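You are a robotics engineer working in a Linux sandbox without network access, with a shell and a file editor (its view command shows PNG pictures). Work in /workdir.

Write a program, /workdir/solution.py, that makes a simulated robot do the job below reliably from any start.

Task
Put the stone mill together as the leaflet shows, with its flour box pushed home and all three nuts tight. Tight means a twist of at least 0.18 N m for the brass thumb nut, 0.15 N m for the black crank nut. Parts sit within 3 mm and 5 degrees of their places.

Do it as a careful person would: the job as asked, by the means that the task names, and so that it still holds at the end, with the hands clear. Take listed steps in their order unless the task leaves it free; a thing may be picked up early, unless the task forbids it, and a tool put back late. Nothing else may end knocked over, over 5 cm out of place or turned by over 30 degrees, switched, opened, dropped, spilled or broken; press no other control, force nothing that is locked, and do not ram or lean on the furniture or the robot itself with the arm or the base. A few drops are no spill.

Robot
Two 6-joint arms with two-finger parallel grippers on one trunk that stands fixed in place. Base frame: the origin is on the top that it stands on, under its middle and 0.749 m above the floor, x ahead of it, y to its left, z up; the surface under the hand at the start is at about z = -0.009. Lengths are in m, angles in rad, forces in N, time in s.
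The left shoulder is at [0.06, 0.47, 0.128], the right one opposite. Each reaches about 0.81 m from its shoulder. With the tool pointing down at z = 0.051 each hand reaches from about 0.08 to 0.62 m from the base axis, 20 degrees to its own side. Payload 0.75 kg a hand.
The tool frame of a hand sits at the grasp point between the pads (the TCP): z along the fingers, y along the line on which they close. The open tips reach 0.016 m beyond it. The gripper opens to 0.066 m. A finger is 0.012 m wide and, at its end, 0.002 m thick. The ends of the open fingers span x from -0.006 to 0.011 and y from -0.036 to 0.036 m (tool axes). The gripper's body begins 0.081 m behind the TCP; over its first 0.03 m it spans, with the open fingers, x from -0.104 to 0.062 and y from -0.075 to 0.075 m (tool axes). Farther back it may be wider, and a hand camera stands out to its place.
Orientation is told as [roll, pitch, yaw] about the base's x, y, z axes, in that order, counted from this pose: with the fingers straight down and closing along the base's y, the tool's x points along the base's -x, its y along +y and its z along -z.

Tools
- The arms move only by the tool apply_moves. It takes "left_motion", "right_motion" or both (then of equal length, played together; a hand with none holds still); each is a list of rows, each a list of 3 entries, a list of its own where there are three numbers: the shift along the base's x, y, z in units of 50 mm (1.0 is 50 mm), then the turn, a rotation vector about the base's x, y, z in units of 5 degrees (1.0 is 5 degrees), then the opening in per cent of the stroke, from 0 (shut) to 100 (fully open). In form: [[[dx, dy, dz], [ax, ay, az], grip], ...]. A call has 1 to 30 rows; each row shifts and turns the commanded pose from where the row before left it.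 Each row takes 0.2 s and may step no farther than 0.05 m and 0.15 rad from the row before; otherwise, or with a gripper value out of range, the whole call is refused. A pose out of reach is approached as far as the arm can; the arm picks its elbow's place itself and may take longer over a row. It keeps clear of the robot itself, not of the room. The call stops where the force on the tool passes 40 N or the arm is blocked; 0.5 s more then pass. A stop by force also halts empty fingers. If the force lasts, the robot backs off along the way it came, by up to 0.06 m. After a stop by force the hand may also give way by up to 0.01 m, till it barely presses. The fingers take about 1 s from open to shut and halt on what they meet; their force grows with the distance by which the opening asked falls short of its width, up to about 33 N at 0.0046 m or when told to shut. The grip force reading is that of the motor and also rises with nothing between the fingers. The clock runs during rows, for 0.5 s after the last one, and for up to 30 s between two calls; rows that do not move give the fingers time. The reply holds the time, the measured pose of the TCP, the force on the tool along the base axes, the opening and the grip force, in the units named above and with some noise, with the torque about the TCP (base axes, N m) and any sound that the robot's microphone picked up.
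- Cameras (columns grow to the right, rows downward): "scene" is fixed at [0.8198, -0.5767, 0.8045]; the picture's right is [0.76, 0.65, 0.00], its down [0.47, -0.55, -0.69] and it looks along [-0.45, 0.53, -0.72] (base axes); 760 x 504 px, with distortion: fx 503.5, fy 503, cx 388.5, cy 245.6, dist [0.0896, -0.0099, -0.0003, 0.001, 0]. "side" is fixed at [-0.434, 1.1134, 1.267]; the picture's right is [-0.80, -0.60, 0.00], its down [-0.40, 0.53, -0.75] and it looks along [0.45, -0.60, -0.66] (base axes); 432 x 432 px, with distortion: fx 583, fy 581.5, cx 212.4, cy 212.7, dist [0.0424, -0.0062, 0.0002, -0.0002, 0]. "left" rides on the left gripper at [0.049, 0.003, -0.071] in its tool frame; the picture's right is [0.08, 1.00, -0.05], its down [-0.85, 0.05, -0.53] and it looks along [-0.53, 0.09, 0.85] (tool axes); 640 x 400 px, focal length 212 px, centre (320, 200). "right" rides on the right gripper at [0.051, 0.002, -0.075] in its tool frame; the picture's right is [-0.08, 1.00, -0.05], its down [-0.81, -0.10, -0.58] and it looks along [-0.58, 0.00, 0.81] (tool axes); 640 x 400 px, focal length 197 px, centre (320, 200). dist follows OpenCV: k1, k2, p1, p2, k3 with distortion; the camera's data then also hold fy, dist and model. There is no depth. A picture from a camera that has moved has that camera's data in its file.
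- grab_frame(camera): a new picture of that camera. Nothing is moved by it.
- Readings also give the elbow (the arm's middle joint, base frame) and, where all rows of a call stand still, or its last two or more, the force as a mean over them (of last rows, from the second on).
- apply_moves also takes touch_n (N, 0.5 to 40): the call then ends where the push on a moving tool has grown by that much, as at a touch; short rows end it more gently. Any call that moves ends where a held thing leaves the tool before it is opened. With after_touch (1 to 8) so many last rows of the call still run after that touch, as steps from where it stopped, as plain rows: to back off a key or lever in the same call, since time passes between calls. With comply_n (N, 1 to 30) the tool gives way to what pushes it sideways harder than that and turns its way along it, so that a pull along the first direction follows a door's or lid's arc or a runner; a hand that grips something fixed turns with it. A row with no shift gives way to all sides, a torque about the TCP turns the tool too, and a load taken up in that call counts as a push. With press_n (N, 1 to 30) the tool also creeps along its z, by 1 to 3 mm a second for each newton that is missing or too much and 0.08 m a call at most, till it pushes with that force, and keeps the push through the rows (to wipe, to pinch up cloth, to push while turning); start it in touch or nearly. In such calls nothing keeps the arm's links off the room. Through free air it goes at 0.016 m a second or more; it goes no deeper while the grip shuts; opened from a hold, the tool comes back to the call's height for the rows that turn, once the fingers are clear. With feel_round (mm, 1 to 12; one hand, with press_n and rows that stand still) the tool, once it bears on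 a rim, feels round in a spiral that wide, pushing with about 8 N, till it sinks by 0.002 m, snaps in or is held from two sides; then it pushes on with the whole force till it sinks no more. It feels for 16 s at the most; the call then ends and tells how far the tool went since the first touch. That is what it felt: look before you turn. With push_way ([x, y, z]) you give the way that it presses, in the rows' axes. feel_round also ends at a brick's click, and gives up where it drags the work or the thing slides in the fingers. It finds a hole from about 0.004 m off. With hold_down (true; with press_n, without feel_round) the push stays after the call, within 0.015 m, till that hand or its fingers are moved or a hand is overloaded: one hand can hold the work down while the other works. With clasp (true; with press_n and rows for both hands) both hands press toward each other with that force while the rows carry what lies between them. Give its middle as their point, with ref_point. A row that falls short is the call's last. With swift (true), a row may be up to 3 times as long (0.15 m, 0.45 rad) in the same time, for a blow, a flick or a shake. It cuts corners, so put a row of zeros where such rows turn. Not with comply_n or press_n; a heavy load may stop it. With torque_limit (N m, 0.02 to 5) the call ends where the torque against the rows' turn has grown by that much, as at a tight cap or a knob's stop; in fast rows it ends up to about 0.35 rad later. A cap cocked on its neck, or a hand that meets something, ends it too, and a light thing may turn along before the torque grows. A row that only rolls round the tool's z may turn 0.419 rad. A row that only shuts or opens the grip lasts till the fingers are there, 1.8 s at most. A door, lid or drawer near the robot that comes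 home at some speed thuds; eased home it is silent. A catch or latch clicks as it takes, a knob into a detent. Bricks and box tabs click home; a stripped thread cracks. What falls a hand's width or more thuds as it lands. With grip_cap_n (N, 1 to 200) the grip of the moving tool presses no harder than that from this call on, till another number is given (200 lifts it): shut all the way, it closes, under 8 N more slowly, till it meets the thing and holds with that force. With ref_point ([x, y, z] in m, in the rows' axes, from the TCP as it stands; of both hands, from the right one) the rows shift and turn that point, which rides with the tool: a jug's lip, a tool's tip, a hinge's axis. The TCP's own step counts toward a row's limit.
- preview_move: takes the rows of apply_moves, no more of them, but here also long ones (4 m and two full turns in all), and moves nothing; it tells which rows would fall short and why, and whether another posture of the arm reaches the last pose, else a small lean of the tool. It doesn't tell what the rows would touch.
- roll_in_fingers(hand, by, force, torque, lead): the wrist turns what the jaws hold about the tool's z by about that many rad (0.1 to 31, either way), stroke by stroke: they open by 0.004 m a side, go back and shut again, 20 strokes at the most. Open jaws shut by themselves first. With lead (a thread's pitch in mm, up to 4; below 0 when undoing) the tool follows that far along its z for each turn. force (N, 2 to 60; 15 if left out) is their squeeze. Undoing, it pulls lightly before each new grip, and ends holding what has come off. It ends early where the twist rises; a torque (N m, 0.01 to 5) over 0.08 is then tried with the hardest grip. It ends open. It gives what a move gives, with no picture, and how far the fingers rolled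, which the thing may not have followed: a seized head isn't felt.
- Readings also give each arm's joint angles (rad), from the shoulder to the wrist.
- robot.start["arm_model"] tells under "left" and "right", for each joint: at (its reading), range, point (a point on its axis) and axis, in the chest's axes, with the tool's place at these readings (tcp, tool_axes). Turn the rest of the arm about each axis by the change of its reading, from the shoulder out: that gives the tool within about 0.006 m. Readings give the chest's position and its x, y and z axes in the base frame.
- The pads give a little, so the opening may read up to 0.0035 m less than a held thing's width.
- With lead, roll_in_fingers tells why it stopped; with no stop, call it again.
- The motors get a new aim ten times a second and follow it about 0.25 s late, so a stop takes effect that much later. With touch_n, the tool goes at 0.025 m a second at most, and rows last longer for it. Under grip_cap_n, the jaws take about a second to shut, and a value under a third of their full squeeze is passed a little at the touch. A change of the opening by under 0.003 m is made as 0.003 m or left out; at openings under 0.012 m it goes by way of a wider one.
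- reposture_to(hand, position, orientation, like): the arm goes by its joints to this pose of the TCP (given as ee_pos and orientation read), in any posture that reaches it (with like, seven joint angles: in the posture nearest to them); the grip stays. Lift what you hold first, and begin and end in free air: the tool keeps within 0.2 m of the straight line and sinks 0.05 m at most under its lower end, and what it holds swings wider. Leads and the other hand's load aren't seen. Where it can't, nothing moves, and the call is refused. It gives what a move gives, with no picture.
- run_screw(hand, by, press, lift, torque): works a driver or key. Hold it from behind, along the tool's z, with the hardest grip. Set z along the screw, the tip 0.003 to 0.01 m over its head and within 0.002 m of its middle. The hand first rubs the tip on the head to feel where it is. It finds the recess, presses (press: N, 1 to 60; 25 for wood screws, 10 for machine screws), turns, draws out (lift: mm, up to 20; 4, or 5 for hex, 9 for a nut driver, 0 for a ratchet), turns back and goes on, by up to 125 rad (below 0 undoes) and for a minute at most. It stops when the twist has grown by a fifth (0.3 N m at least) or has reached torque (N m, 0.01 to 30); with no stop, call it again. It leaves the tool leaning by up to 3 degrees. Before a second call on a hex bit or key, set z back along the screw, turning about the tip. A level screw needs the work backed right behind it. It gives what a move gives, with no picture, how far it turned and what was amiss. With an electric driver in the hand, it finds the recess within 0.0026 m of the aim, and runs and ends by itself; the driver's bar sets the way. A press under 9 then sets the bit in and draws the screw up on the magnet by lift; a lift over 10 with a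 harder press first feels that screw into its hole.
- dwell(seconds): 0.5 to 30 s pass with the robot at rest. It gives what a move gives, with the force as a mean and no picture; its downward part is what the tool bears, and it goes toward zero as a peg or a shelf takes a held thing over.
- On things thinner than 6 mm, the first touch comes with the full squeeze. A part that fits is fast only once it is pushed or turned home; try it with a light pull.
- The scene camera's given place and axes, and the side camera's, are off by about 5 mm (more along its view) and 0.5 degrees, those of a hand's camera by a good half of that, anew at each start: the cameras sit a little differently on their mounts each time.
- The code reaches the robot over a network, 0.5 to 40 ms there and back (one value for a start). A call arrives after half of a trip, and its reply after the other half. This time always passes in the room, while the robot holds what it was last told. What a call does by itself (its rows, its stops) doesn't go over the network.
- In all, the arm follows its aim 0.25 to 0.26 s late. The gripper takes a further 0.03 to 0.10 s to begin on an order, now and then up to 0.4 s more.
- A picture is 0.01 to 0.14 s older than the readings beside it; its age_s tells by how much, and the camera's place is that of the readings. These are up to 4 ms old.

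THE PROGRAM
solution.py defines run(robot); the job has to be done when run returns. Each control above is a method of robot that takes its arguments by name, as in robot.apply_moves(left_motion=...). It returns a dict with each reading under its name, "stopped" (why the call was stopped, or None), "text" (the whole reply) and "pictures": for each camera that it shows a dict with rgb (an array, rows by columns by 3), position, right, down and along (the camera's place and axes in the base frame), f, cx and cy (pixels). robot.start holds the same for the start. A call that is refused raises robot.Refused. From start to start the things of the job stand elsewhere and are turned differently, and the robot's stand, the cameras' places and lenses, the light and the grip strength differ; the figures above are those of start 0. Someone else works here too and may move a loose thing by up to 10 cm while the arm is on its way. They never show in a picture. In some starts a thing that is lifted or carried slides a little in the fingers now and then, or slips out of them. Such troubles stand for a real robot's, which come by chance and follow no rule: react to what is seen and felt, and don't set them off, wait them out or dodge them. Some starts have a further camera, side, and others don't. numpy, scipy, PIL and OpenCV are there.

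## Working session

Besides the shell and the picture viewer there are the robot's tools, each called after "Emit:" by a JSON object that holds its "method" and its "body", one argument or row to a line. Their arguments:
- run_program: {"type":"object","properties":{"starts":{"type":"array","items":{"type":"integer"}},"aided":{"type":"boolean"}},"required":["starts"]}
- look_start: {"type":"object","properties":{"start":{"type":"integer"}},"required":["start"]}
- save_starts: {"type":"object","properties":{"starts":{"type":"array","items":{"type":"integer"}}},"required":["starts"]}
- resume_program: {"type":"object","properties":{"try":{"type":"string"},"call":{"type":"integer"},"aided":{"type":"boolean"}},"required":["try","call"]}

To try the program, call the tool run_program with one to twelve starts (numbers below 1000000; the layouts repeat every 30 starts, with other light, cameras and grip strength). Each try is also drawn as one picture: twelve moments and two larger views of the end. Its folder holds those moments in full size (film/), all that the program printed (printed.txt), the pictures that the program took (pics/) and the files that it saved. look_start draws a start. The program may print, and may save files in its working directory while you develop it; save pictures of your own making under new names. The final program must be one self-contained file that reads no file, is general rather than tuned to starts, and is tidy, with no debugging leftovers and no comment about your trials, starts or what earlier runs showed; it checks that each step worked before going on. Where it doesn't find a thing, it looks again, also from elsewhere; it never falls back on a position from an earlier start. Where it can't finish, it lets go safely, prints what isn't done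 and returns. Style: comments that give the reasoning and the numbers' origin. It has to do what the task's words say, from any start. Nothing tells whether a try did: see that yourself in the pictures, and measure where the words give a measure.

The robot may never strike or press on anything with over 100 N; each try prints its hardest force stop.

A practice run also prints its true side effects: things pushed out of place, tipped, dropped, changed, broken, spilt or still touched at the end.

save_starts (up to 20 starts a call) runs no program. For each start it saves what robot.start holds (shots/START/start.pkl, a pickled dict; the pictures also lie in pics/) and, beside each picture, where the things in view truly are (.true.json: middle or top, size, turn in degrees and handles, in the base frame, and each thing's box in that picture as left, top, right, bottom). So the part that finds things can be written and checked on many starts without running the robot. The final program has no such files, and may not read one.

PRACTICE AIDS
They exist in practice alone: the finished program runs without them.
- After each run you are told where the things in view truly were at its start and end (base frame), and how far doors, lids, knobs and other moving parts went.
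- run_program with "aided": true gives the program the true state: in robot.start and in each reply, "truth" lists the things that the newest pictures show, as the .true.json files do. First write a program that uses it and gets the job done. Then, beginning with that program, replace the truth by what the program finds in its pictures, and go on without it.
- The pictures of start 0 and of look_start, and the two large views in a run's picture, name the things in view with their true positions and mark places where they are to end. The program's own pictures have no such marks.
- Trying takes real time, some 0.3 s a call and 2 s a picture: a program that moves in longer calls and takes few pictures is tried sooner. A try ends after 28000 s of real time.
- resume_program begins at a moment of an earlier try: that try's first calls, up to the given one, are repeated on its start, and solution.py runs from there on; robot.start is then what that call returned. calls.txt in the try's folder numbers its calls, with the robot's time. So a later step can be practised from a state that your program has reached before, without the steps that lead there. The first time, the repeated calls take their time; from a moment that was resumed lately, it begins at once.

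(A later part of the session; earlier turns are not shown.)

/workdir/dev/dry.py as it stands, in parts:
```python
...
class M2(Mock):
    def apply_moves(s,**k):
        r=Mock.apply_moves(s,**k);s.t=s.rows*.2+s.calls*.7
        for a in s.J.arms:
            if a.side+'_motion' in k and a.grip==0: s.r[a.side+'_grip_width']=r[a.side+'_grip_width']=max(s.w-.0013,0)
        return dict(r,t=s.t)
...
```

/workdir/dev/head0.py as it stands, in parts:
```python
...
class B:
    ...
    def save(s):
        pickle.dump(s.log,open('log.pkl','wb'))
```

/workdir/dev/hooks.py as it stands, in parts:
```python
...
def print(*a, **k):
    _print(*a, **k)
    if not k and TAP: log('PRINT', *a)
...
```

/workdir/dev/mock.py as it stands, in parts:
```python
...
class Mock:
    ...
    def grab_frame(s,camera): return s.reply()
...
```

```bash
cd /workdir && cat src/e_bench.py && cat dev/millreplay.py dev/millreplay2.py
```

```text
# ======================================================================================
# What stands on the table, and ways for the arms between it
# ======================================================================================

TRAVEL_ROOM = 0.03  # on the way the tool sags by up to 0.02 m and cuts corners
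TALLEST = 0.155     # of the loose things: the spindle in its block
PARKED = np.array([0, -0.55, 1.7, 0, 1.7, 0])  # joint angles: the hand high, by its shoulder


@functools.cache
def sparse_points(shape):
    """Points on the shape's edges, about 6 mm apart."""
    return shape.points[np.unique(np.round(shape.points / 6), axis=0, return_index=True)[1]]


def gap_to(bodies, part):
    points = part.to_world(sparse_points(part.shape))
    return min(body.distance(points).min() for body in bodies)


class Bench:
    """Keeps track of what is where, and moves the arms clear of it."""

    def __init__(self, robot):
        self.robot = robot
        self.arms = [Arm(robot, "left"), Arm(robot, "right")]
        self.table = 0.0   # the table's height and the parts' scale, till they are measured
        self.scale = 1.0
        self.mill = []     # the base, then the parts fitted so far
        self.seated = {}   # those parts by their seats
        self.todo = list(SEATS)
        self.loose = []    # what else is on the table
        self.mirages = []  # places where a part was expected and wasn't found
        self.shunned = []  # arms with joint angles that have given trouble in this step
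        self.unseen = 0.0  # how tall the things may be that haven't been found yet
        self.fixtures = [Body("mast", MAST, np.eye(4))]
        self.fixtures += [Body(arm.side, ARM_FOOT, shift(*arm.shoulder[:2])) for arm in self.arms]
        self.chance = np.random.default_rng(0)

    @property
    def base(self):
        return self.mill[0]

    def place_of(self, pose):
        """Where a pose's origin is, in the mill's frame and mm."""
        return self.base.to_shape(pose[:3, 3])

    def other(self, arm):
        return next(other for other in self.arms if other is not arm)

    def nearest(self, point):
        return min(self.arms, key=lambda arm: norm(arm.shoulder - point))

    def things(self):
        return self.fixtures + self.mill + self.loose

    def others(self, part):
        return [body for body in self.things() if body is not part]

    def named(self, name):
        return next(body for body in self.mill + self.loose if body.name == name)

    def count_in(self, part, seat):
        """From now on the part belongs to the mill."""
        self.loose.remove(part)
        self.mill.append(part)
        self.seated[seat] = part

    def count_out(self, seat):
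        """Put a seat back on the list; gives the part that was in it."""
        self.todo = [other for other in SEATS if other is seat or other in self.todo]
        self.mill.remove(self.seated[seat])
        return self.seated.pop(seat)

    def room(self, arm, joints, opening=None, held=None, ignore=(), floor=0.0, other=None):
        """For each row of joint angles, the gap (up to 0.05 m) between everything else and the
        arm with the held part. The table counts as lower by floor; other stands for the other
        arm's bodies where it will be elsewhere by then."""
        joints = np.atleast_2d(joints)
        centres, radii = arm.balls(joints, opening)
        gripper = len(radii) - 18  # after its balls come nine each of upper arm and forearm
        # The robot keeps its gripper some centimetres off its own upper arm.
        own = norm(centres[:, :gripper:3, None] - centres[:, None, gripper:gripper + 9:2])
        own = (own - radii[:gripper:3, None]).min((1, 2)) - 0.075
        if held is not None:
            points = apply(arm.forward(joints), held.to_world(sparse_points(held.shape)))
            centres = np.concatenate([centres, points], 1)
            radii = np.r_[radii, np.zeros(points.shape[1])]
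        gaps = np.minimum(centres[..., 2] - radii - self.table - self.unseen + floor, 0.05)
        gaps[:, gripper:gripper + 9] = 0.05  # the upper arm never points down
        for body in [*self.things(), *(self.other(arm).bodies() if other is None else other)]:
            if body not in ignore:
                near = norm(centres - body.middle) - radii < body.radius + gaps.min(1)[:, None]
                if body.name == arm.side:
                    near[:, gripper:gripper + 9] = False
                if near.any():
                    reach = np.broadcast_to(radii, near.shape)[near]
                    gaps[near] = np.minimum(gaps[near], body.distance(centres[near]) - reach)
        return np.minimum(gaps.min(1), own)

    def way_out(self, arm, joints):
        """Joint angles, 0.01 m apart, on the roomiest straight way out into free air."""
        pose, ways = arm.forward(joints), []
        inward = unit((arm.shoulder - pose[:3, 3]) * [1, 1, 0])
        for way in unit(np.array([UP, -pose[:3, 2], UP + inward, 0.2 * UP + inward])):
            path = arm.solve(shift(*np.outer(way, np.arange(0, 0.2, 0.01))) @ pose)
            room = np.where(slack(path) > -0.1, self.room(arm, path, held=arm.held), 0)
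            last = np.argmax(room.clip(None, TRAVEL_ROOM))
            if room[0] >= TRAVEL_ROOM:
                return path[:1]
            crowding = np.exp(-room[:last + 1] / 0.004).sum()
            ways.append((crowding + 100 * (TRAVEL_ROOM - room[last]).clip(0), path[:last + 1]))
        return min(ways, key=lambda way: way[0])[1]

    def stations_near(self, arm, end, count):
        """Joint angles to pass: over an end, toward the shoulder, folded up, and some at random."""
        pose = arm.forward(end)
        inward = unit((arm.shoulder - pose[:3, 3]) * [1, 1, 0])
        rise, back = combinations([0.03, 0.07, 0.13, 0.2, 0.28, 0.36], [0, 0.08, 0.2])
        steps = [*(rise[:, None] * UP + back[:, None] * inward), -0.06 * pose[:3, 2],
                 *self.chance.normal([0, 0, 0.1], 0.08, (count, 3))]
        folded = np.r_[end[0], PARKED[1:5], end[5]]
        folding = np.linspace(end, folded, count) + self.chance.normal(0, 0.15, (count, 6))
        stations = np.vstack([arm.solve(shift(*np.transpose(steps)) @ pose), folded, folding,
                              end - np.outer([0.1, 0.25, 0.5], np.eye(6)[1])])
        return stations[(slack(stations) > 0) & (self.room(arm, stations, held=arm.held) > 0.012)]

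    def route(self, arm, ends, wanted, count):
        """Joint angles to pass on the shortest way with the wanted room; None if none is found."""
        def length(a, b):  # about how far the hand moves at the most: each joint by its lever
            return np.abs((a - b) * [0.5, 0.5, 0.4, 0.25, 0.25, 0.12]).sum(-1)

        @functools.cache
        def clear(i, j):
            way = np.linspace(stations[i], stations[j], 2 + int(length(*stations[[i, j]]) / 0.025))
            # Where an end is cramped, the way has to gain room as it leaves that end.
            needed = np.min(end_room - 0.002 + 100 * wanted ** 2 * length(way[:, None], ends), 1)
            return np.all(self.room(arm, way, held=arm.held) > np.minimum(needed, wanted))

        end_room = self.room(arm, ends, held=arm.held)
        stations = np.vstack([ends, *(self.stations_near(arm, end, count) for end in ends)])
        legs = length(stations[:, None], stations) + 0.15  # each stop takes time
        for _ in range(25 * count):
            before, way = dijkstra(legs, indices=1, return_predecessors=True)[1], [0]
            while before[way[-1]] >= 0:
                way.append(before[way[-1]])
            blocked = [(i, j) for i, j in zip(way, way[1:]) if not clear(i, j)]
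            if not blocked:
                return stations[way] if len(way) > 1 else None
            for i, j in blocked:
                legs[i, j] = legs[j, i] = np.inf

    def travel(self, arm, goal, opening=None):
        """Go to joint angles, gathering speed gently after each station and losing it before.
        The fingers go to a new opening only in free air."""
        leaving = self.way_out(arm, arm.joints)
        if opening is not None and abs(min(opening, STROKE) - arm.opening) > 0.002:
            arm.follow(leaving[1:])
            arm.set_opening(opening)
            leaving = self.way_out(arm, arm.joints)
        arriving = self.way_out(arm, goal)[::-1]
        for wanted, count, speed in ((TRAVEL_ROOM, 10, 1.0), (0.016, 30, 0.4)):
            stations = self.route(arm, np.array([leaving[-1], arriving[0]]), wanted, count)
            if stations is not None:
                break
        else:
            self.shunned.append((arm, goal))
            raise Trouble(f"there is no clear way for the {arm.side} arm")
        path = [*leaving[1:]]
        for start, end in zip(stations, stations[1:]):
            poses = arm.forward(np.linspace(start, end, 9))
            steps = np.array([step_between(a, b) for a, b in zip(poses, poses[1:])])
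            # At full speed, a row moves the tool 0.04 m or 0.13 rad, or a joint 0.2 rad.
            count = max(8 * norm(steps[:, :3]).max() / 0.04, 8 * norm(steps[:, 3:]).max() / 0.13,
                        np.abs(end - start).max() / 0.2) / speed
            if count > 0.02:
                pace = np.r_[0.25, 0.6, np.ones(max(int(count - 0.7), 0)), 0.6, 0.25]
                path += [start + (end - start) * share for share in np.cumsum(pace) / pace.sum()]
        arrived = arm.follow(path)
        arm.restate_aim()
        if arrived and len(arriving) > 1 and not arm.follow(arriving):
            # Beside its own body the robot holds back by some millimetres, which does no harm.
            arrived = arm.stop == SHORT and norm((arm.forward(goal) - arm.pose)[:3, 3]) < 0.008
        if not arrived:
            self.shunned.append((arm, goal))
            raise Trouble(f"the {arm.side} arm was stopped on its way")

    def park(self, arm):
        """Fold the arm up over its own side of the table."""
        if np.abs(arm.joints - PARKED).max() > 0.25:
            self.travel(arm, PARKED, None if arm.held else STROKE)

    def lookouts(self, arm, point, distances, dips, rolls=(0,), slant=20):
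        """Joint angles from which the hand's camera sees a point, with the distance, the
        sight's dip and bearing, and the roll about it. The sight passes the fingertips at a
        slant of 27 degrees to the fingers; at a smaller one they don't hide the point."""
        distance, dip, bearing, roll = combinations(distances, np.radians(dips),
                                                    np.arange(24) * 15 * DEG, np.radians(rolls))
        poses = (shift(*point) @ turn(2, bearing) @ turn(1, np.pi / 2 + dip) @ turn(2, roll)
                 @ shift(z=-distance) @ turn(1, slant * DEG) @ shift(*-arm.mount[:3, 3]))
        joints = arm.solve(poses)
        usable = slack(joints) > 0.08
        return [values[usable] for values in (joints, distance, dip, bearing, roll)]

    def go_to_best(self, arm, joints, costs, room=0.025):
        """Take the open hand to the cheapest joint angles with room and a way; give their index."""
        order, tries = np.argsort(costs), 0
        for first in range(0, len(order), 40):
            batch = order[first:first + 40]
            for index in batch[self.room(arm, joints[batch], STROKE) > room]:
                try:
                    self.travel(arm, joints[index], STROKE)
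                    return index
                except Trouble:
                    tries += 1
                    if tries == 4:
                        raise
        raise Trouble(f"the {arm.side} arm has no room there")

    def look(self, arm):
        """A picture from the hand's camera, placed by the calibrated arm."""
        picture = self.robot.grab_frame(camera=arm.side)["pictures"][arm.side]
        return View(picture, arm.pose @ arm.mount, arm.bodies()[:1] + self.other(arm).bodies())
from lib import *
import re
for f in sorted(glob.glob('runs/03[23]*/out.log')):
    r=f[:-8];V=None;step=None
    for l in open(f):
        m=re.search(r'===== (.*)',l)
        if m: step=m[1]
        m=re.search(r'\[(\d+) .*SPINDLE',l)
        if m and step=='bridge':
            V=V or pickle.load(open(r+'/log.pkl','rb'))[0]
            n=int(m[1]);vs=[v for v in V if v['n']<=n][-2:];nx=[v for v in V if v['n']>n][0]
            J=Job.__new__(Job);J.mill=[body(b) for b in nx['mill']];J.loose=[];J.fixtures=[];J.seated={};J.scale=nx['scale']
            W=[logged_view(r,v) for v in vs]
            for x in W: J.anchor(x)
            part=J.named('hopper');o=[]
            for lee,sp in(([0.001,0.001,0.002,0.03,0.03,0.05],(4,2.5,1.5,.8)),):
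                fit=fit_pose(W,[part],lee,J.others(part),sp);o.append('%.2f n%d lean %.1f z %.1f'%(fit.support,fit.count,lean(fit.pose)/DEG,J.place_of(fit.pose)[2]))
            print(r[5:],n,*o,[t['tilt'] for t in vs[-1]['truth'] if 'hopper' in t['name']],flush=True)
from lib import *
import re
for f in sorted(glob.glob('runs/%s*/out.log'%sys.argv[1])):
    r=f[:-8];V=pickle.load(open(r+'/log.pkl','rb'))[0];was=False;o=[]
    for v in V:
        h=v['held'][v['side']]
        over=h is not None and any(b[0]=='hopper' for b in v['mill']) and norm((v['tool']@h[1])[:2,3]-v['mill'][0][1][:2,3])<.07
        if over and not was:
            J=Job.__new__(Job);J.mill=[body(b) for b in v['mill']];J.loose=[];J.fixtures=[];J.seated={};J.scale=v['scale']
            W=logged_view(r,v);L=body(h);c=J.anchor(W,[L.at(v['tool']@L.pose)]);c=np.eye(4) if c is None else c
            part=J.named('hopper');fit=fit_pose([W],[part],[0.001,0.001,0.002,0.03,0.03,0.05],[L.at(c@v['tool']@L.pose),*J.others(part)],(4,2.5,1.5,.8))
            o.append('%s %.2f/%d/%.1f'%(h[0][:2],fit.support,fit.count,lean(fit.pose)/DEG))
        was=over
    print(r[5:],*o,flush=True)
```

```bash
cd /workdir && cat src/d_arm.py; ls runs | tail -30; ls runs/037_*382*/film
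```

```text
# ======================================================================================
# One arm: kinematics, the gripper's shape, and moving in spite of soft joints
# ======================================================================================

# Links and ranges as robot.start["arm_model"] gives them. Joints are counted here without the
# dummy third one, and on both arms in the sense of the right one.
UPPER_ARM, FOREARM, HAND = np.array([0.05955, 0.0, 0.3]), 0.3, 0.1997
# The elbow is stretched at 0.2, and the robot doesn't take its wrist through straight (0).
JOINT_LOW = np.array([-3.054, -1.815, 0.2, -3.054, 0.0, -3.054])
JOINT_HIGH = np.array([3.054, 1.222, 3.107, 3.054, 2.199, 3.054])
# Room for the readings' offsets (up to 0.09 rad) and for the command's lead over the joint.
# Near those two straight postures a millimetre at the tool takes much of a joint's way.
JOINT_LOW += [0.1, 0.1, 0.38, 0.2, 0.3, 0.2]
JOINT_HIGH -= [0.1, 0.08, 0.2, 0.2, 0.12, 0.2]
# The share of a joint's miss that goes into its lead; less where the miss is mostly chance.
LEARNING = np.array([0.2, 0.7, 0.3, 0.12, 0.15, 0.12])
STIFFNESS = np.array([165, 165, 165, 70, 70, 14])  # N m a radian, from a blocked tool's readings
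STROKE = 0.066     # the gripper's full opening
PAD_GIVE = 0.0015  # the opening reads about that much less than a held thing's width
PAD = np.array([2.7, 0.0, 11.0]) * MM  # the middle of the fingers' last 10 mm, in the tool frame

# The gripper in mm (tool frame), measured in pictures that one hand took of the other. Each
# entry: z0, z1, (x0, x1, y0, y1) at z0 and at z1. A finger's y counts from its pad.
FINGER = [(-35, 16, (-19.9, 17.8, 0, 24.4), (-2.2, 7.6, 0, 1.5)),
          (-45, -35, (-30, 32, 0, 29), (-19.9, 17.8, 0, 24.4)),
          (-62, -45, (-30, 32, 0, 29), None), (-81, -62, (-22, 22, 0, 29), None)]
PALM = [(-105, -81, (-22, 22, -75, 75), None), (-230, -105, (-40, 28, -32, 32), None),
        (-115, -84, (-66, -22, -21, 21), (-52, -22, -21, 21)),
        (-145, -100, (-112, -60, -22, 22), None), (-97, -70, (37, 63, -13, 13), None)]
CAMERA = Shape([Prism(oblong(*PALM[-1][2]), *PALM[-1][:2])], spacing=400)
LINK = Shape([rod(45, -30, 330, sides=8)], spacing=400)
SHORT, GONE = "out of reach", "left the tool"  # the reply's words for a short row, a lost part


class Trouble(Exception):
    """A step didn't go as planned."""


class Stuck(Exception):
    """The job can't go on."""


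class Moved(Trouble):
    """A part isn't where it was last known to be."""

    def __init__(self, part, how="isn't where it was"):
        super().__init__(f"the {part.name} {how}")
        self.part = part


def gripper_blocks(opening):
    """The entries of both fingers and of the palm; opening in mm."""
    def placed(span, sign):
        return (*span[:2], *sorted(sign * (opening / 2 + y) for y in span[2:]))

    return ([(z0, z1, placed(low, sign), placed(high or low, sign))
             for z0, z1, low, high in FINGER for sign in (-1, 1)]
            + [(z0, z1, low, high or low) for z0, z1, low, high in PALM])


@functools.cache
def gripper_shape(opening):
    """The gripper as something that hides things, with 1 mm to spare; opening in mm."""
    spare = np.array([-1, 1, -1, 1])
    return Shape([Prism(oblong(*(low + spare)), z0, z1 + 1, top=oblong(*(high + spare)))
                  for z0, z1, low, high in gripper_blocks(opening)[:-1]], spacing=200)


@functools.cache
def gripper_balls(opening):
    """Balls (x, y, z, radius in m) that fill the gripper; opening in mm."""
    def spread(low, high, radius):
        inset = min(0.8 * radius, (high - low) / 2)
        count = 1 + int(np.ceil((high - low - 2.1 * radius) / (1.5 * radius)))
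        return np.linspace(low + inset, high - inset, count) if count > 1 else [(low + high) / 2]

    balls = []
    for z0, z1, low, high in gripper_blocks(opening):
        z = z1
        while z > z0 + 3:
            x0, x1, y0, y1 = np.add(low, np.subtract(high, low) * (z - z0) / (z1 - z0))
            radius = np.clip(min(y1 - y0, z1 - z0) / 1.8, 1.2, 10 if z1 > -95 else 20)
            balls += itertools.product(spread(x0, x1, radius), spread(y0, y1, radius),
                                       [max(z - 0.8 * radius, z0 + 0.8 * radius)], [radius])
            z -= max(1.5 * radius, 3)
    return np.array(balls) * MM


def fingertip_shape(opening):
    """The fingers' outline near the tips, where their inner faces fall back by 4.7 mm in 51."""
    shape = Shape([Prism(oblong(-19.9, 17.75, *sorted(sign * (opening / 2 + np.r_[4.74, 24.4]))),
                         -35, 16,
                         top=oblong(-2.23, 7.61, *sorted(sign * (opening / 2 + np.r_[0, 1.53]))))
                   for sign in (-1, 1)], spacing=0.5)
    shape.crease[:] = False
    shape.face_a[shape.points[:, 2] < -20] = 0  # farther back the fingers are curved
    return shape


def chain(joints):
    """The frames of shoulder, elbow and tool, from the shoulder's place."""
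    q = np.moveaxis(joints, -1, 0)
    shoulder = turn(2, q[0]) @ turn(1, q[1])
    elbow = shoulder @ shift(*UPPER_ARM) @ turn(1, q[2])
    wrist = elbow @ shift(z=FOREARM) @ turn(2, q[3]) @ turn(1, q[4]) @ turn(2, q[5])
    return np.array([shoulder, elbow, wrist @ shift(z=HAND)])


def unchain(poses):
    """Joint angles for tool poses from the shoulder; out of reach, the elbow is stretched."""
    wrist = apply(poses, [0, 0, -HAND])
    upper, kink = norm(UPPER_ARM), np.arctan2(UPPER_ARM[0], UPPER_ARM[2])
    bend = np.arccos(np.clip((norm(wrist) ** 2 - upper ** 2 - FOREARM ** 2)
                             / (2 * upper * FOREARM), -1, 1))
    swing = np.arctan2(wrist[..., 1], wrist[..., 0])
    reach = (np.arctan2(norm(wrist[..., :2]), wrist[..., 2])
             - np.arctan2(FOREARM * np.sin(bend), upper + FOREARM * np.cos(bend)))
    rest = inverse(turn(2, swing) @ turn(1, reach + bend)) @ poses
    return np.stack([swing, reach - kink, bend + kink, np.arctan2(rest[..., 1, 2], rest[..., 0, 2]),
                     lean(rest), np.arctan2(rest[..., 2, 1], -rest[..., 2, 0])], -1)


def slack(joints):
    """How far the joint that is nearest to its limit may still go."""
    return np.minimum(joints - JOINT_LOW, JOINT_HIGH - joints).min(-1)


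def loads(joints):
    """The weight's moment on shoulder and elbow, as a share of that of the level arm."""
    elbow = np.sin(joints[..., 1] + joints[..., 2])
    return 0.6 * np.sin(joints[..., 1] + 0.2) + 0.4 * elbow, elbow


class Arm:
    """Poses and joint angles here are the true ones, as far as calibration knows them; what
    the robot reads is called told."""

    def __init__(self, robot, side):
        self.robot, self.side = robot, side
        self.mirror = 1 if side == "right" else -1
        self.shoulder = np.add(robot.start["chest position"],
                               robot.start["arm_model"][side]["point"][1])
        # The six joints' offsets, shoulder and elbow flex, the shoulder's shift and its tilt.
        self.errors = np.zeros(13)
        self.local = np.eye(4)     # what the latest look at the mill showed to be left over
        self.grip = 100.0
        self.held = None           # a Body whose pose is given in the tool frame
        self.read(robot.start)
        self.mount = inverse(self.told_pose) @ View(robot.start["pictures"][side]).pose
        self.aim = self.told_pose  # the commanded pose, from which rows count
        self.stop = None           # why the last move was cut short
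        self.learnt = np.zeros((2, 6))  # see leads()

    def read(self, reply):
        side, mirror = self.side, self.mirror
        axes = Rotation.from_euler("xyz", reply[side + "_orientation"]).as_matrix() * [-1, 1, -1]
        self.told_pose = make_pose(axes, reply[side + "_ee_pos"])
        self.told = np.delete(reply[side + "_joint angles"], 2) * [mirror, 1, 1, mirror, 1, mirror]
        self.opening = reply[side + "_grip_width"]
        self.reply = reply

    def root(self, errors):
        return nudged(shift(*self.shoulder), np.r_[errors[8:], 0])

    def frames(self, joints):
        return self.local @ self.root(self.errors) @ chain(joints)

    def forward(self, joints):
        return self.frames(joints)[2]

    def solve(self, poses):
        return unchain(inverse(self.local @ self.root(self.errors)) @ poses)

    def forward_told(self, told):
        return shift(*self.shoulder) @ chain(told)[2]

    def solve_told(self, pose):
        return unchain(shift(*-self.shoulder) @ pose)

    def corrected(self, told, told_pose, errors):
        """The true pose for readings; the pose is told more finely than the angles."""
        joints = told + errors[:6]
        joints[1:3] += errors[6:8] * loads(told)
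        return self.root(errors) @ chain(joints)[2] @ inverse(self.forward_told(told)) @ told_pose

    @property
    def pose(self):
        return self.local @ self.corrected(self.told, self.told_pose, self.errors)

    @property
    def joints(self):
        return self.solve(self.pose)

    @property
    def load(self):
        """The held part in the base frame."""
        return self.held.at(self.pose @ self.held.pose)

    def balls(self, joints, opening=None):
        """Centres (a set for each row of joints) and radii of balls that fill the arm."""
        gripper = gripper_balls(round((self.opening if opening is None else opening) / MM))
        shoulder, elbow, tool = self.frames(joints)
        shares = np.linspace(0.2, 1, 9)[:, None]
        centres = [apply(tool, gripper[:, :3]), apply(shoulder, shares * UPPER_ARM),
                   apply(elbow, (shares - 0.1) * FOREARM * UP)]
        return np.concatenate(centres, -2), np.r_[gripper[:, 3], [0.045] * 18]

    def bodies(self, pose=None, opening=None):
        """The gripper, its camera and the two long links, as things in the way."""
        pose = self.pose if pose is None else pose
        shoulder, elbow, _ = self.frames(self.solve(pose))
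        return [Body("gripper", gripper_shape(round((opening or self.opening) / MM)), pose),
                Body("camera", CAMERA, pose), Body("forearm", LINK, elbow),
                Body("upper arm", LINK, shoulder @ turn(1, 0.2))]

    def find_mount(self, picture):
        """Correct the camera's place on the hand from where it sees the open fingertips."""
        view = View(picture, self.mount)
        tips = Body("fingertips", fingertip_shape(self.opening / MM), np.eye(4))
        scores = cv2.blur(view.shift_scores(*view.edges(tips), 25), (5, 5))
        middle = np.array([0, 0, 0.005])
        ray = view.rays(view.project(middle) + cv2.minMaxLoc(scores)[3] - 25)
        guess = shift(*(view.eye + ray * norm(middle - view.eye) - middle))
        fit = fit_pose([view], [tips.at(guess)], [0.003] * 3 + [0.005] * 3,
                       spreads=(8, 6, 4, 3, 2, 1), prior=np.eye(4))
        return fit.support, inverse(fit.pose) @ self.mount

    def leads(self, joints):
        """How far the command is ahead of each joint as it slides backward, and forward: a
        rough rule from moving the joints to and fro, plus what this arm's moves have shown."""
        shoulder, elbow = loads(joints)
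        sag = np.array([0, -0.026 * shoulder, -0.006 * elbow, 0, 0, 0])
        friction = np.array([0.003, 0.004 + 0.02 * abs(shoulder), 0.01, 0.003, 0.005, 0.003])
        return np.sort([sag - friction, sag + friction] + self.learnt, axis=0)

    @property
    def lead(self):
        return self.solve_told(self.aim) - self.solve_told(self.told_pose)

    def follow(self, path, opening=None, touching=False, rest=0, torques=0.0, **options):
        """Go through rows of joint angles; False if the call was cut short. A joint stays put
        till its command is ahead by what friction takes, so that lead is added as it sets off.
        The motors count in steps of 0.0015 rad; less than that isn't worth setting off for."""
        if opening is not None:
            self.grip = float(np.clip(100 * opening / STROKE, 0, 100))
        if self.stop and len(path):
            self.restate_aim()
        before = self.joints
        offsets = self.solve_told(self.told_pose) - before
        lead, sliding, aims = np.clip(self.lead, *self.leads(before)), np.zeros(6), []
        for joints in path:
            share = np.clip(np.abs(joints - before) / 0.002, 0, 1)
            lead += share * (np.choose(joints > before, self.leads(joints)) - lead)
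            sliding += share * (np.sign(joints - before) - sliding)
            aims.append(self.forward_told(joints + offsets + lead + torques / STIFFNESS))
            before = joints
        arrived = self.command(aims, rest, **options)
        if arrived and not touching:
            misses = self.lead - self.leads(self.joints)
            self.learnt += LEARNING * np.clip([-sliding, sliding], 0, 1) * misses.clip(-0.02, 0.02)
            self.learnt = self.learnt.clip(-LEARNING / 20, LEARNING / 20)
        return arrived

    def command(self, aims, rest=0, **options):
        """Pass the commanded pose through aims, then stand still for some rows. A row may
        take up to 0.05 m and 0.15 rad, a call up to 30 rows."""
        steps, width = [], self.opening
        for aim in aims:
            step = step_between(self.aim, aim)
            count = 1 + int(max(norm(step[:3]) / 0.049, norm(step[3:]) / 0.148))
            steps += [step / count] * count
            self.aim = aim
        rows = [[list(step[:3] / 0.05), list(step[3:] / (5 * DEG)), self.grip]
                for step in steps + [np.zeros(6)] * rest]
        for first in range(0, len(rows), 30):
            motion = {self.side + "_motion": rows[first:first + 30]}
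            try:
                self.read(self.robot.apply_moves(**motion, **options))
            except self.robot.Refused as refusal:
                self.stop = "refused"
                raise Trouble(f"a move of the {self.side} arm was refused") from refusal
            stop = self.reply["stopped"] or (SHORT if SHORT in self.reply["text"] else None)
            self.stop = stop or self.stop
            empty = self.opening < 0.0012  # the thinnest wall reads 0.0025 m
            if self.held and (empty or GONE in str(stop)):
                part, self.held = self.load, None
                self.set_opening(max(width, 0.012))  # they may have shut on something else
                raise Moved(part, "slipped out of the fingers")
            if stop:
                return False
        return True

    def restate_aim(self):
        """Rows add up with some drift, and a stop takes the command back to about where the
        tool rests. A posture is absolute."""
        if self.stop:
            resting = self.solve_told(self.told_pose) + self.leads(self.joints).mean(0)
            self.aim, self.stop = self.forward_told(resting), None
        angles = Rotation.from_matrix(self.aim[:3, :3] * [-1, 1, -1]).as_euler("xyz")
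        with contextlib.suppress(self.robot.Refused):
            self.read(self.robot.reposture_to(
                hand=self.side, position=list(self.aim[:3, 3]), orientation=list(angles),
                like=self.reply[self.side + "_joint angles"]))

    def line(self, goal, speed=0.08, start=None):
        """Poses along the straight way to a pose, one for each row of 0.2 s."""
        start = self.pose if start is None else start
        step = step_between(start, goal)
        count = 1 + int(max(norm(step[:3]), 0.12 * norm(step[3:])) / (0.2 * speed))
        return [nudged(start, step * (k + 1) / count) for k in range(count)]

    def path(self, poses):
        path = self.solve(np.array(poses))
        if slack(path).min() < min(slack(self.joints), 0) - 0.15:
            raise Trouble(f"the {self.side} arm doesn't reach there")
        return path

    def trace(self, poses, **options):
        return self.follow(self.path(poses), **options)

    def move(self, goal, speed=0.08, **options):
        return self.trace(self.line(goal, speed), **options)

    def rates(self, point):
        """How a point (tool frame) shifts and turns with each joint: 6 x 6."""
        here, *moved = self.forward(self.joints + 1e-4 * np.eye(7, 6, -1)) @ shift(*point)
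        return np.transpose([step_between(here, pose) / 1e-4 for pose in moved])

    def push(self, goal, point, force):
        """Move against a force that is expected at a point. The arm is softer across its reach
        than along it, so merely aiming farther would push askew and tip the wrist."""
        return self.move(goal, 0.005, touching=True, torques=force @ self.rates(point)[:3])

    def wriggle(self, goal, point, radius, twist, rows=24):
        """Move to a pose while a point (tool frame) circles and twists about the vertical.
        Shoulder and elbow take no part in that: friction would make them jump as they turn back."""
        start = self.pose
        shares = np.arange(1, rows + 1) / rows
        path = self.path([nudged(start, share * step_between(start, goal)) for share in shares])
        rates = self.rates(point) * [1, 0, 0, 1, 1, 1]
        weights = np.diag([1, 1, 0.1, 0.02, 0.02, 0.1])
        phase = np.arange(rows) * 2 * np.pi / 6
        swell = np.sin(np.pi * shares).clip(0) ** 0.3
        steps = np.zeros((rows, 6))
        steps[:, 0], steps[:, 1] = radius * np.cos(phase), radius * np.sin(phase)
        steps[:, 5] = twist * np.sin(0.62 * phase)  # out of step, so that all pairings come up
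        path += swell[:, None] * steps @ (np.linalg.pinv(weights @ rates) @ weights).T
        return self.follow(path, touching=True)

    def set_opening(self, opening, **options):
        self.follow([], opening, touching=True, rest=2, **options)

    def settle(self, goal, tolerance=0.0007, speed=0.05):
        """Move, and correct what friction has left over; the height matters less. A tool that
        stays put after a stop or over 4 mm short is blocked, and pressing on won't help."""
        for _ in range(5):
            before = self.pose
            arrived = self.move(goal, speed)
            miss, gone = step_between(self.pose, goal), step_between(before, self.pose)
            blocked = norm(gone[:3]) < 0.001 and (not arrived or norm(miss[:3]) > 0.004)
            if blocked or norm(miss * [1, 1, 0.4, 0.04, 0.04, 0.04]) < tolerance:
                break
033_start326
033_start327
033_start328
033_start329
034_start323
035_start325
036_start333
036_start334
036_start335
036_start337
036_start338
036_start339
036_start340
036_start343
036_start346
036_start353
036_start355
036_start357
037_start372
037_start373
037_start374
037_start375
037_start376
037_start377
037_start378
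037_start379
037_start380
037_start381
037_start382
037_start384
00_0s.png
01_75s.png
02_146s.png
03_260s.png
04_469s.png
05_724s.png
06_1159s.png
07_1426s.png
08_1762s.png
09_2167s.png
10_2665s.png
11_3253s.png
```

```bash
cd /workdir && r=runs/037_start382; ls $r; cat $r/printed.txt; sed -n '1000,1120p' $r/calls.txt | cut -c1-200
```

```text
calls.txt
film
film.png
pics
printed.txt
solution.py
At the box: seen from close by, the bed needs another hold.
At the spindle: seen from close by, the spindle needs another hold.
At the runner: seen from close by, the runner needs another hold.
At the crank nut: the crank nut has come off.
Stopped, since the crank nut is nowhere to be seen. Not done: crank nut.
1000 2002.0 s apply_moves
1001 2002.0 s grab_frame
1002 2003.7 s apply_moves
1003 2003.7 s grab_frame
1004 2005.1 s apply_moves
1005 2005.8 s apply_moves
1006 2006.5 s apply_moves
1007 2011.9 s apply_moves
1008 2017.2 s apply_moves
1009 2022.5 s apply_moves
1010 2022.5 s grab_frame
1011 2024.0 s apply_moves
1012 2025.3 s apply_moves
1013 2025.3 s grab_frame
1014 2029.4 s apply_moves
1015 2030.5 s apply_moves
1016 2037.3 s apply_moves
1017 2038.2 s apply_moves
1018 2038.9 s reposture_to
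1019 2039.8 s apply_moves
1020 2039.8 s grab_frame
1021 2042.5 s apply_moves
1022 2043.9 s apply_moves
1023 2045.6 s apply_moves
1024 2046.9 s apply_moves
1025 2052.0 s apply_moves
1026 2052.8 s reposture_to
1027 2053.9 s apply_moves
1028 2053.9 s grab_frame
1029 2055.3 s apply_moves
1030 2058.2 s apply_moves
1031 2061.3 s apply_moves
1032 2062.6 s apply_moves
1033 2065.9 s apply_moves
1034 2066.6 s reposture_to
1035 2067.4 s apply_moves
1036 2068.1 s apply_moves
1037 2071.2 s apply_moves
1038 2074.3 s apply_moves
1039 2075.8 s apply_moves
1040 2079.2 s apply_moves
1041 2079.9 s reposture_to
1042 2080.6 s apply_moves
1043 2083.7 s apply_moves
1044 2087.4 s apply_moves
1045 2088.9 s apply_moves
1046 2092.2 s apply_moves
1047 2093.0 s reposture_to
1048 2093.7 s apply_moves
1049 2094.6 s apply_moves
1050 2097.7 s apply_moves
1051 2100.9 s apply_moves
1052 2102.4 s apply_moves
1053 2105.8 s apply_moves
1054 2106.5 s reposture_to
1055 2107.2 s apply_moves
1056 2107.9 s apply_moves
1057 2110.8 s apply_moves
1058 2114.4 s apply_moves
1059 2115.7 s apply_moves
1060 2119.0 s apply_moves
1061 2119.7 s reposture_to
1062 2120.6 s apply_moves
1063 2121.3 s apply_moves
1064 2124.2 s apply_moves
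1065 2127.4 s apply_moves
1066 2128.7 s apply_moves
1067 2132.0 s apply_moves
1068 2132.7 s reposture_to
1069 2133.5 s apply_moves
1070 2136.6 s apply_moves
1071 2139.7 s apply_moves
1072 2141.0 s apply_moves
1073 2144.3 s apply_moves
1074 2145.0 s reposture_to
1075 2145.7 s apply_moves
1076 2149.7 s apply_moves
1077 2150.4 s reposture_to
1078 2153.9 s apply_moves
1079 2156.3 s apply_moves
1080 2159.6 s apply_moves
1081 2160.3 s reposture_to
1082 2161.1 s apply_moves
1083 2161.8 s apply_moves
1084 2162.8 s apply_moves
1085 2163.6 s apply_moves
1086 2167.2 s apply_moves
1087 2171.4 s apply_moves
1088 2173.1 s apply_moves
1089 2176.4 s apply_moves
1090 2177.1 s reposture_to
1091 2177.9 s apply_moves
1092 2181.6 s apply_moves
1093 2184.8 s apply_moves
1094 2186.9 s apply_moves
1095 2190.2 s apply_moves
1096 2191.0 s reposture_to
1097 2191.7 s apply_moves
1098 2194.8 s apply_moves
1099 2197.9 s apply_moves
1100 2200.1 s apply_moves
1101 2203.4 s apply_moves
1102 2204.1 s reposture_to
1103 2204.8 s apply_moves
1104 2208.5 s apply_moves
1105 2212.0 s apply_moves
1106 2213.3 s apply_moves
1107 2216.7 s apply_moves
1108 2217.5 s reposture_to
1109 2218.2 s apply_moves
1110 2221.1 s apply_moves
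1111 2224.2 s apply_moves
1112 2226.6 s apply_moves
1113 2230.1 s apply_moves
1114 2230.8 s reposture_to
1115 2231.5 s apply_moves
1116 2234.6 s apply_moves
1117 2237.8 s apply_moves
1118 2240.0 s apply_moves
1119 2243.3 s apply_moves
1120 2244.0 s reposture_to
```

```bash
cd /workdir && python - <<'E'
from PIL import Image
r='runs/037_start382/film/'
ims=[Image.open(r+n) for n in ('08_1762s.png','09_2167s.png','10_2665s.png','11_3253s.png')]
print([i.size for i in ims])
w,h=ims[0].size
o=Image.new('RGB',(2*w,2*h))
for k,i in enumerate(ims): o.paste(i,((k%2)*w,(k//2)*h))
o.save('view/a.png')
E
```

```text
[(640, 400), (640, 400), (640, 400), (640, 400)]
```

View /workdir/view/a.png

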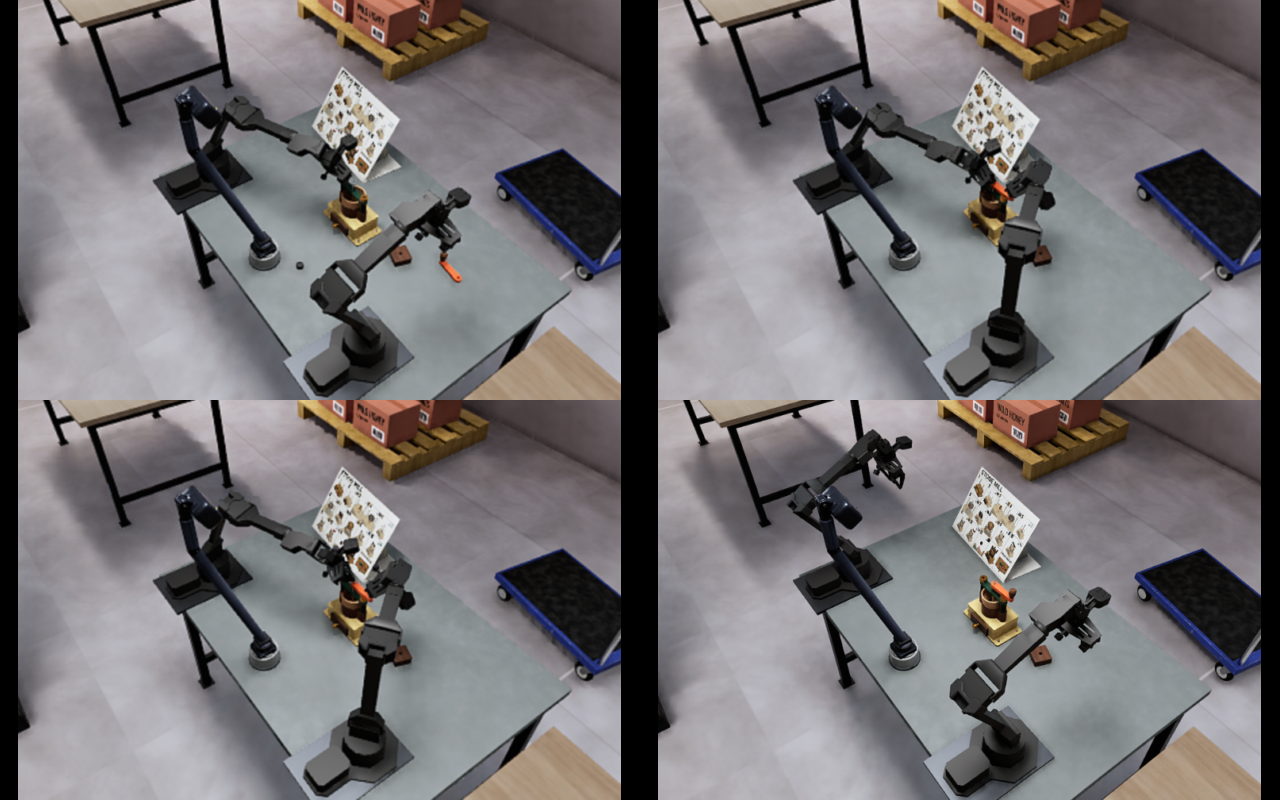

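```bash
cd /workdir && cat dev/x_resume.py; cat dev/build.sh; cp solution.py backup/solution_batchH.py; cat > solution.py <<'E'
import numpy as np
def show(tag, r):
    print(tag, r.get("stopped"), [np.round(r[k], 4).tolist() for k in ("left_ee_pos", "left_orientation", "left_grip_width", "left_finger_force", "right_ee_pos","right_grip_width") if k in r])
    for t in r.get("truth", []):
        if any(w in t["name"] for w in ("nut", "crank", "spindle", "base")):
            print("   ", t)
def run(robot):
    show("start", robot.start)
    for c in ("left", "right", "scene"):
        show(c, robot.grab_frame(camera=c))
    w = robot.start["left_grip_width"]
    for o in (w - 0.004, w - 0.008, w - 0.012):
        r = robot.apply_moves(left_motion=[[[0, 0, 0], [0, 0, 0], 100 * o / 0.066]] * 2, grip_cap_n=12)
        print(r["text"][:600])
        show("o %.4f" % o, r)
        show("left", robot.grab_frame(camera="left"))
        robot.grab_frame(camera="right")
    r = robot.apply_moves(left_motion=[[[0, 0, 0], [0, 0, 0], 0]] * 2, grip_cap_n=12)
    print(r["text"][:600])
    show("shut", r)
    show("left", robot.grab_frame(camera="left"))
    robot.grab_frame(camera="right")
E
```

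```text
LIMIT = 4000
CASES = [('033_start325', 1236, None), ('033_start323', 690, 'thumb nut')]
def run(robot):
    def when(r, n): return float([l for l in open('/workdir/runs/%s/calls.txt' % r) if l.startswith('%d ' % n)][0].split()[1])
    r, n, end = min(CASES, key=lambda c: abs(when(*c[:2]) - robot.start['t']))
    def go(tap):
        J = load_state(Job, '/workdir/runs/%s/state_%d.pkl' % (r, n))
        J.todo = list(itertools.takewhile(lambda s: s.name != end, J.todo)); J.work()
    dev_run(robot, go)
#!/bin/bash
# build.sh [dev file]: without argument the final program
cd /workdir
if [ -z "$1" ]; then cat src/*.py > solution.py; else cat src/*.py dev/hooks.py "$@" > solution.py; fi
python -c "import solution"
```

Emit:
{"method": "resume_program", "body": {
  "try": "037_start382",
  "call": 1075,
  "aided": true
}}

```text
start 382: the simulator could not run this start; take another
```

```bash
cd /workdir; ls runs | tail -3; ls -la runs/038* 2>/dev/null | head; cp solution.py dev/peek_nut.py; dev/build.sh; cmp solution.py backup/solution_batchH.py && echo restored; df -h /workdir | tail -1; free -m
```

```text
037_start381
037_start382
037_start384
restored
/dev/vda        252G   12G   70G  14% /
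               total        used        free      shared  buff/cache   available
Mem:            3984         473        3296          13         508        3511
Swap:              0           0           0
```

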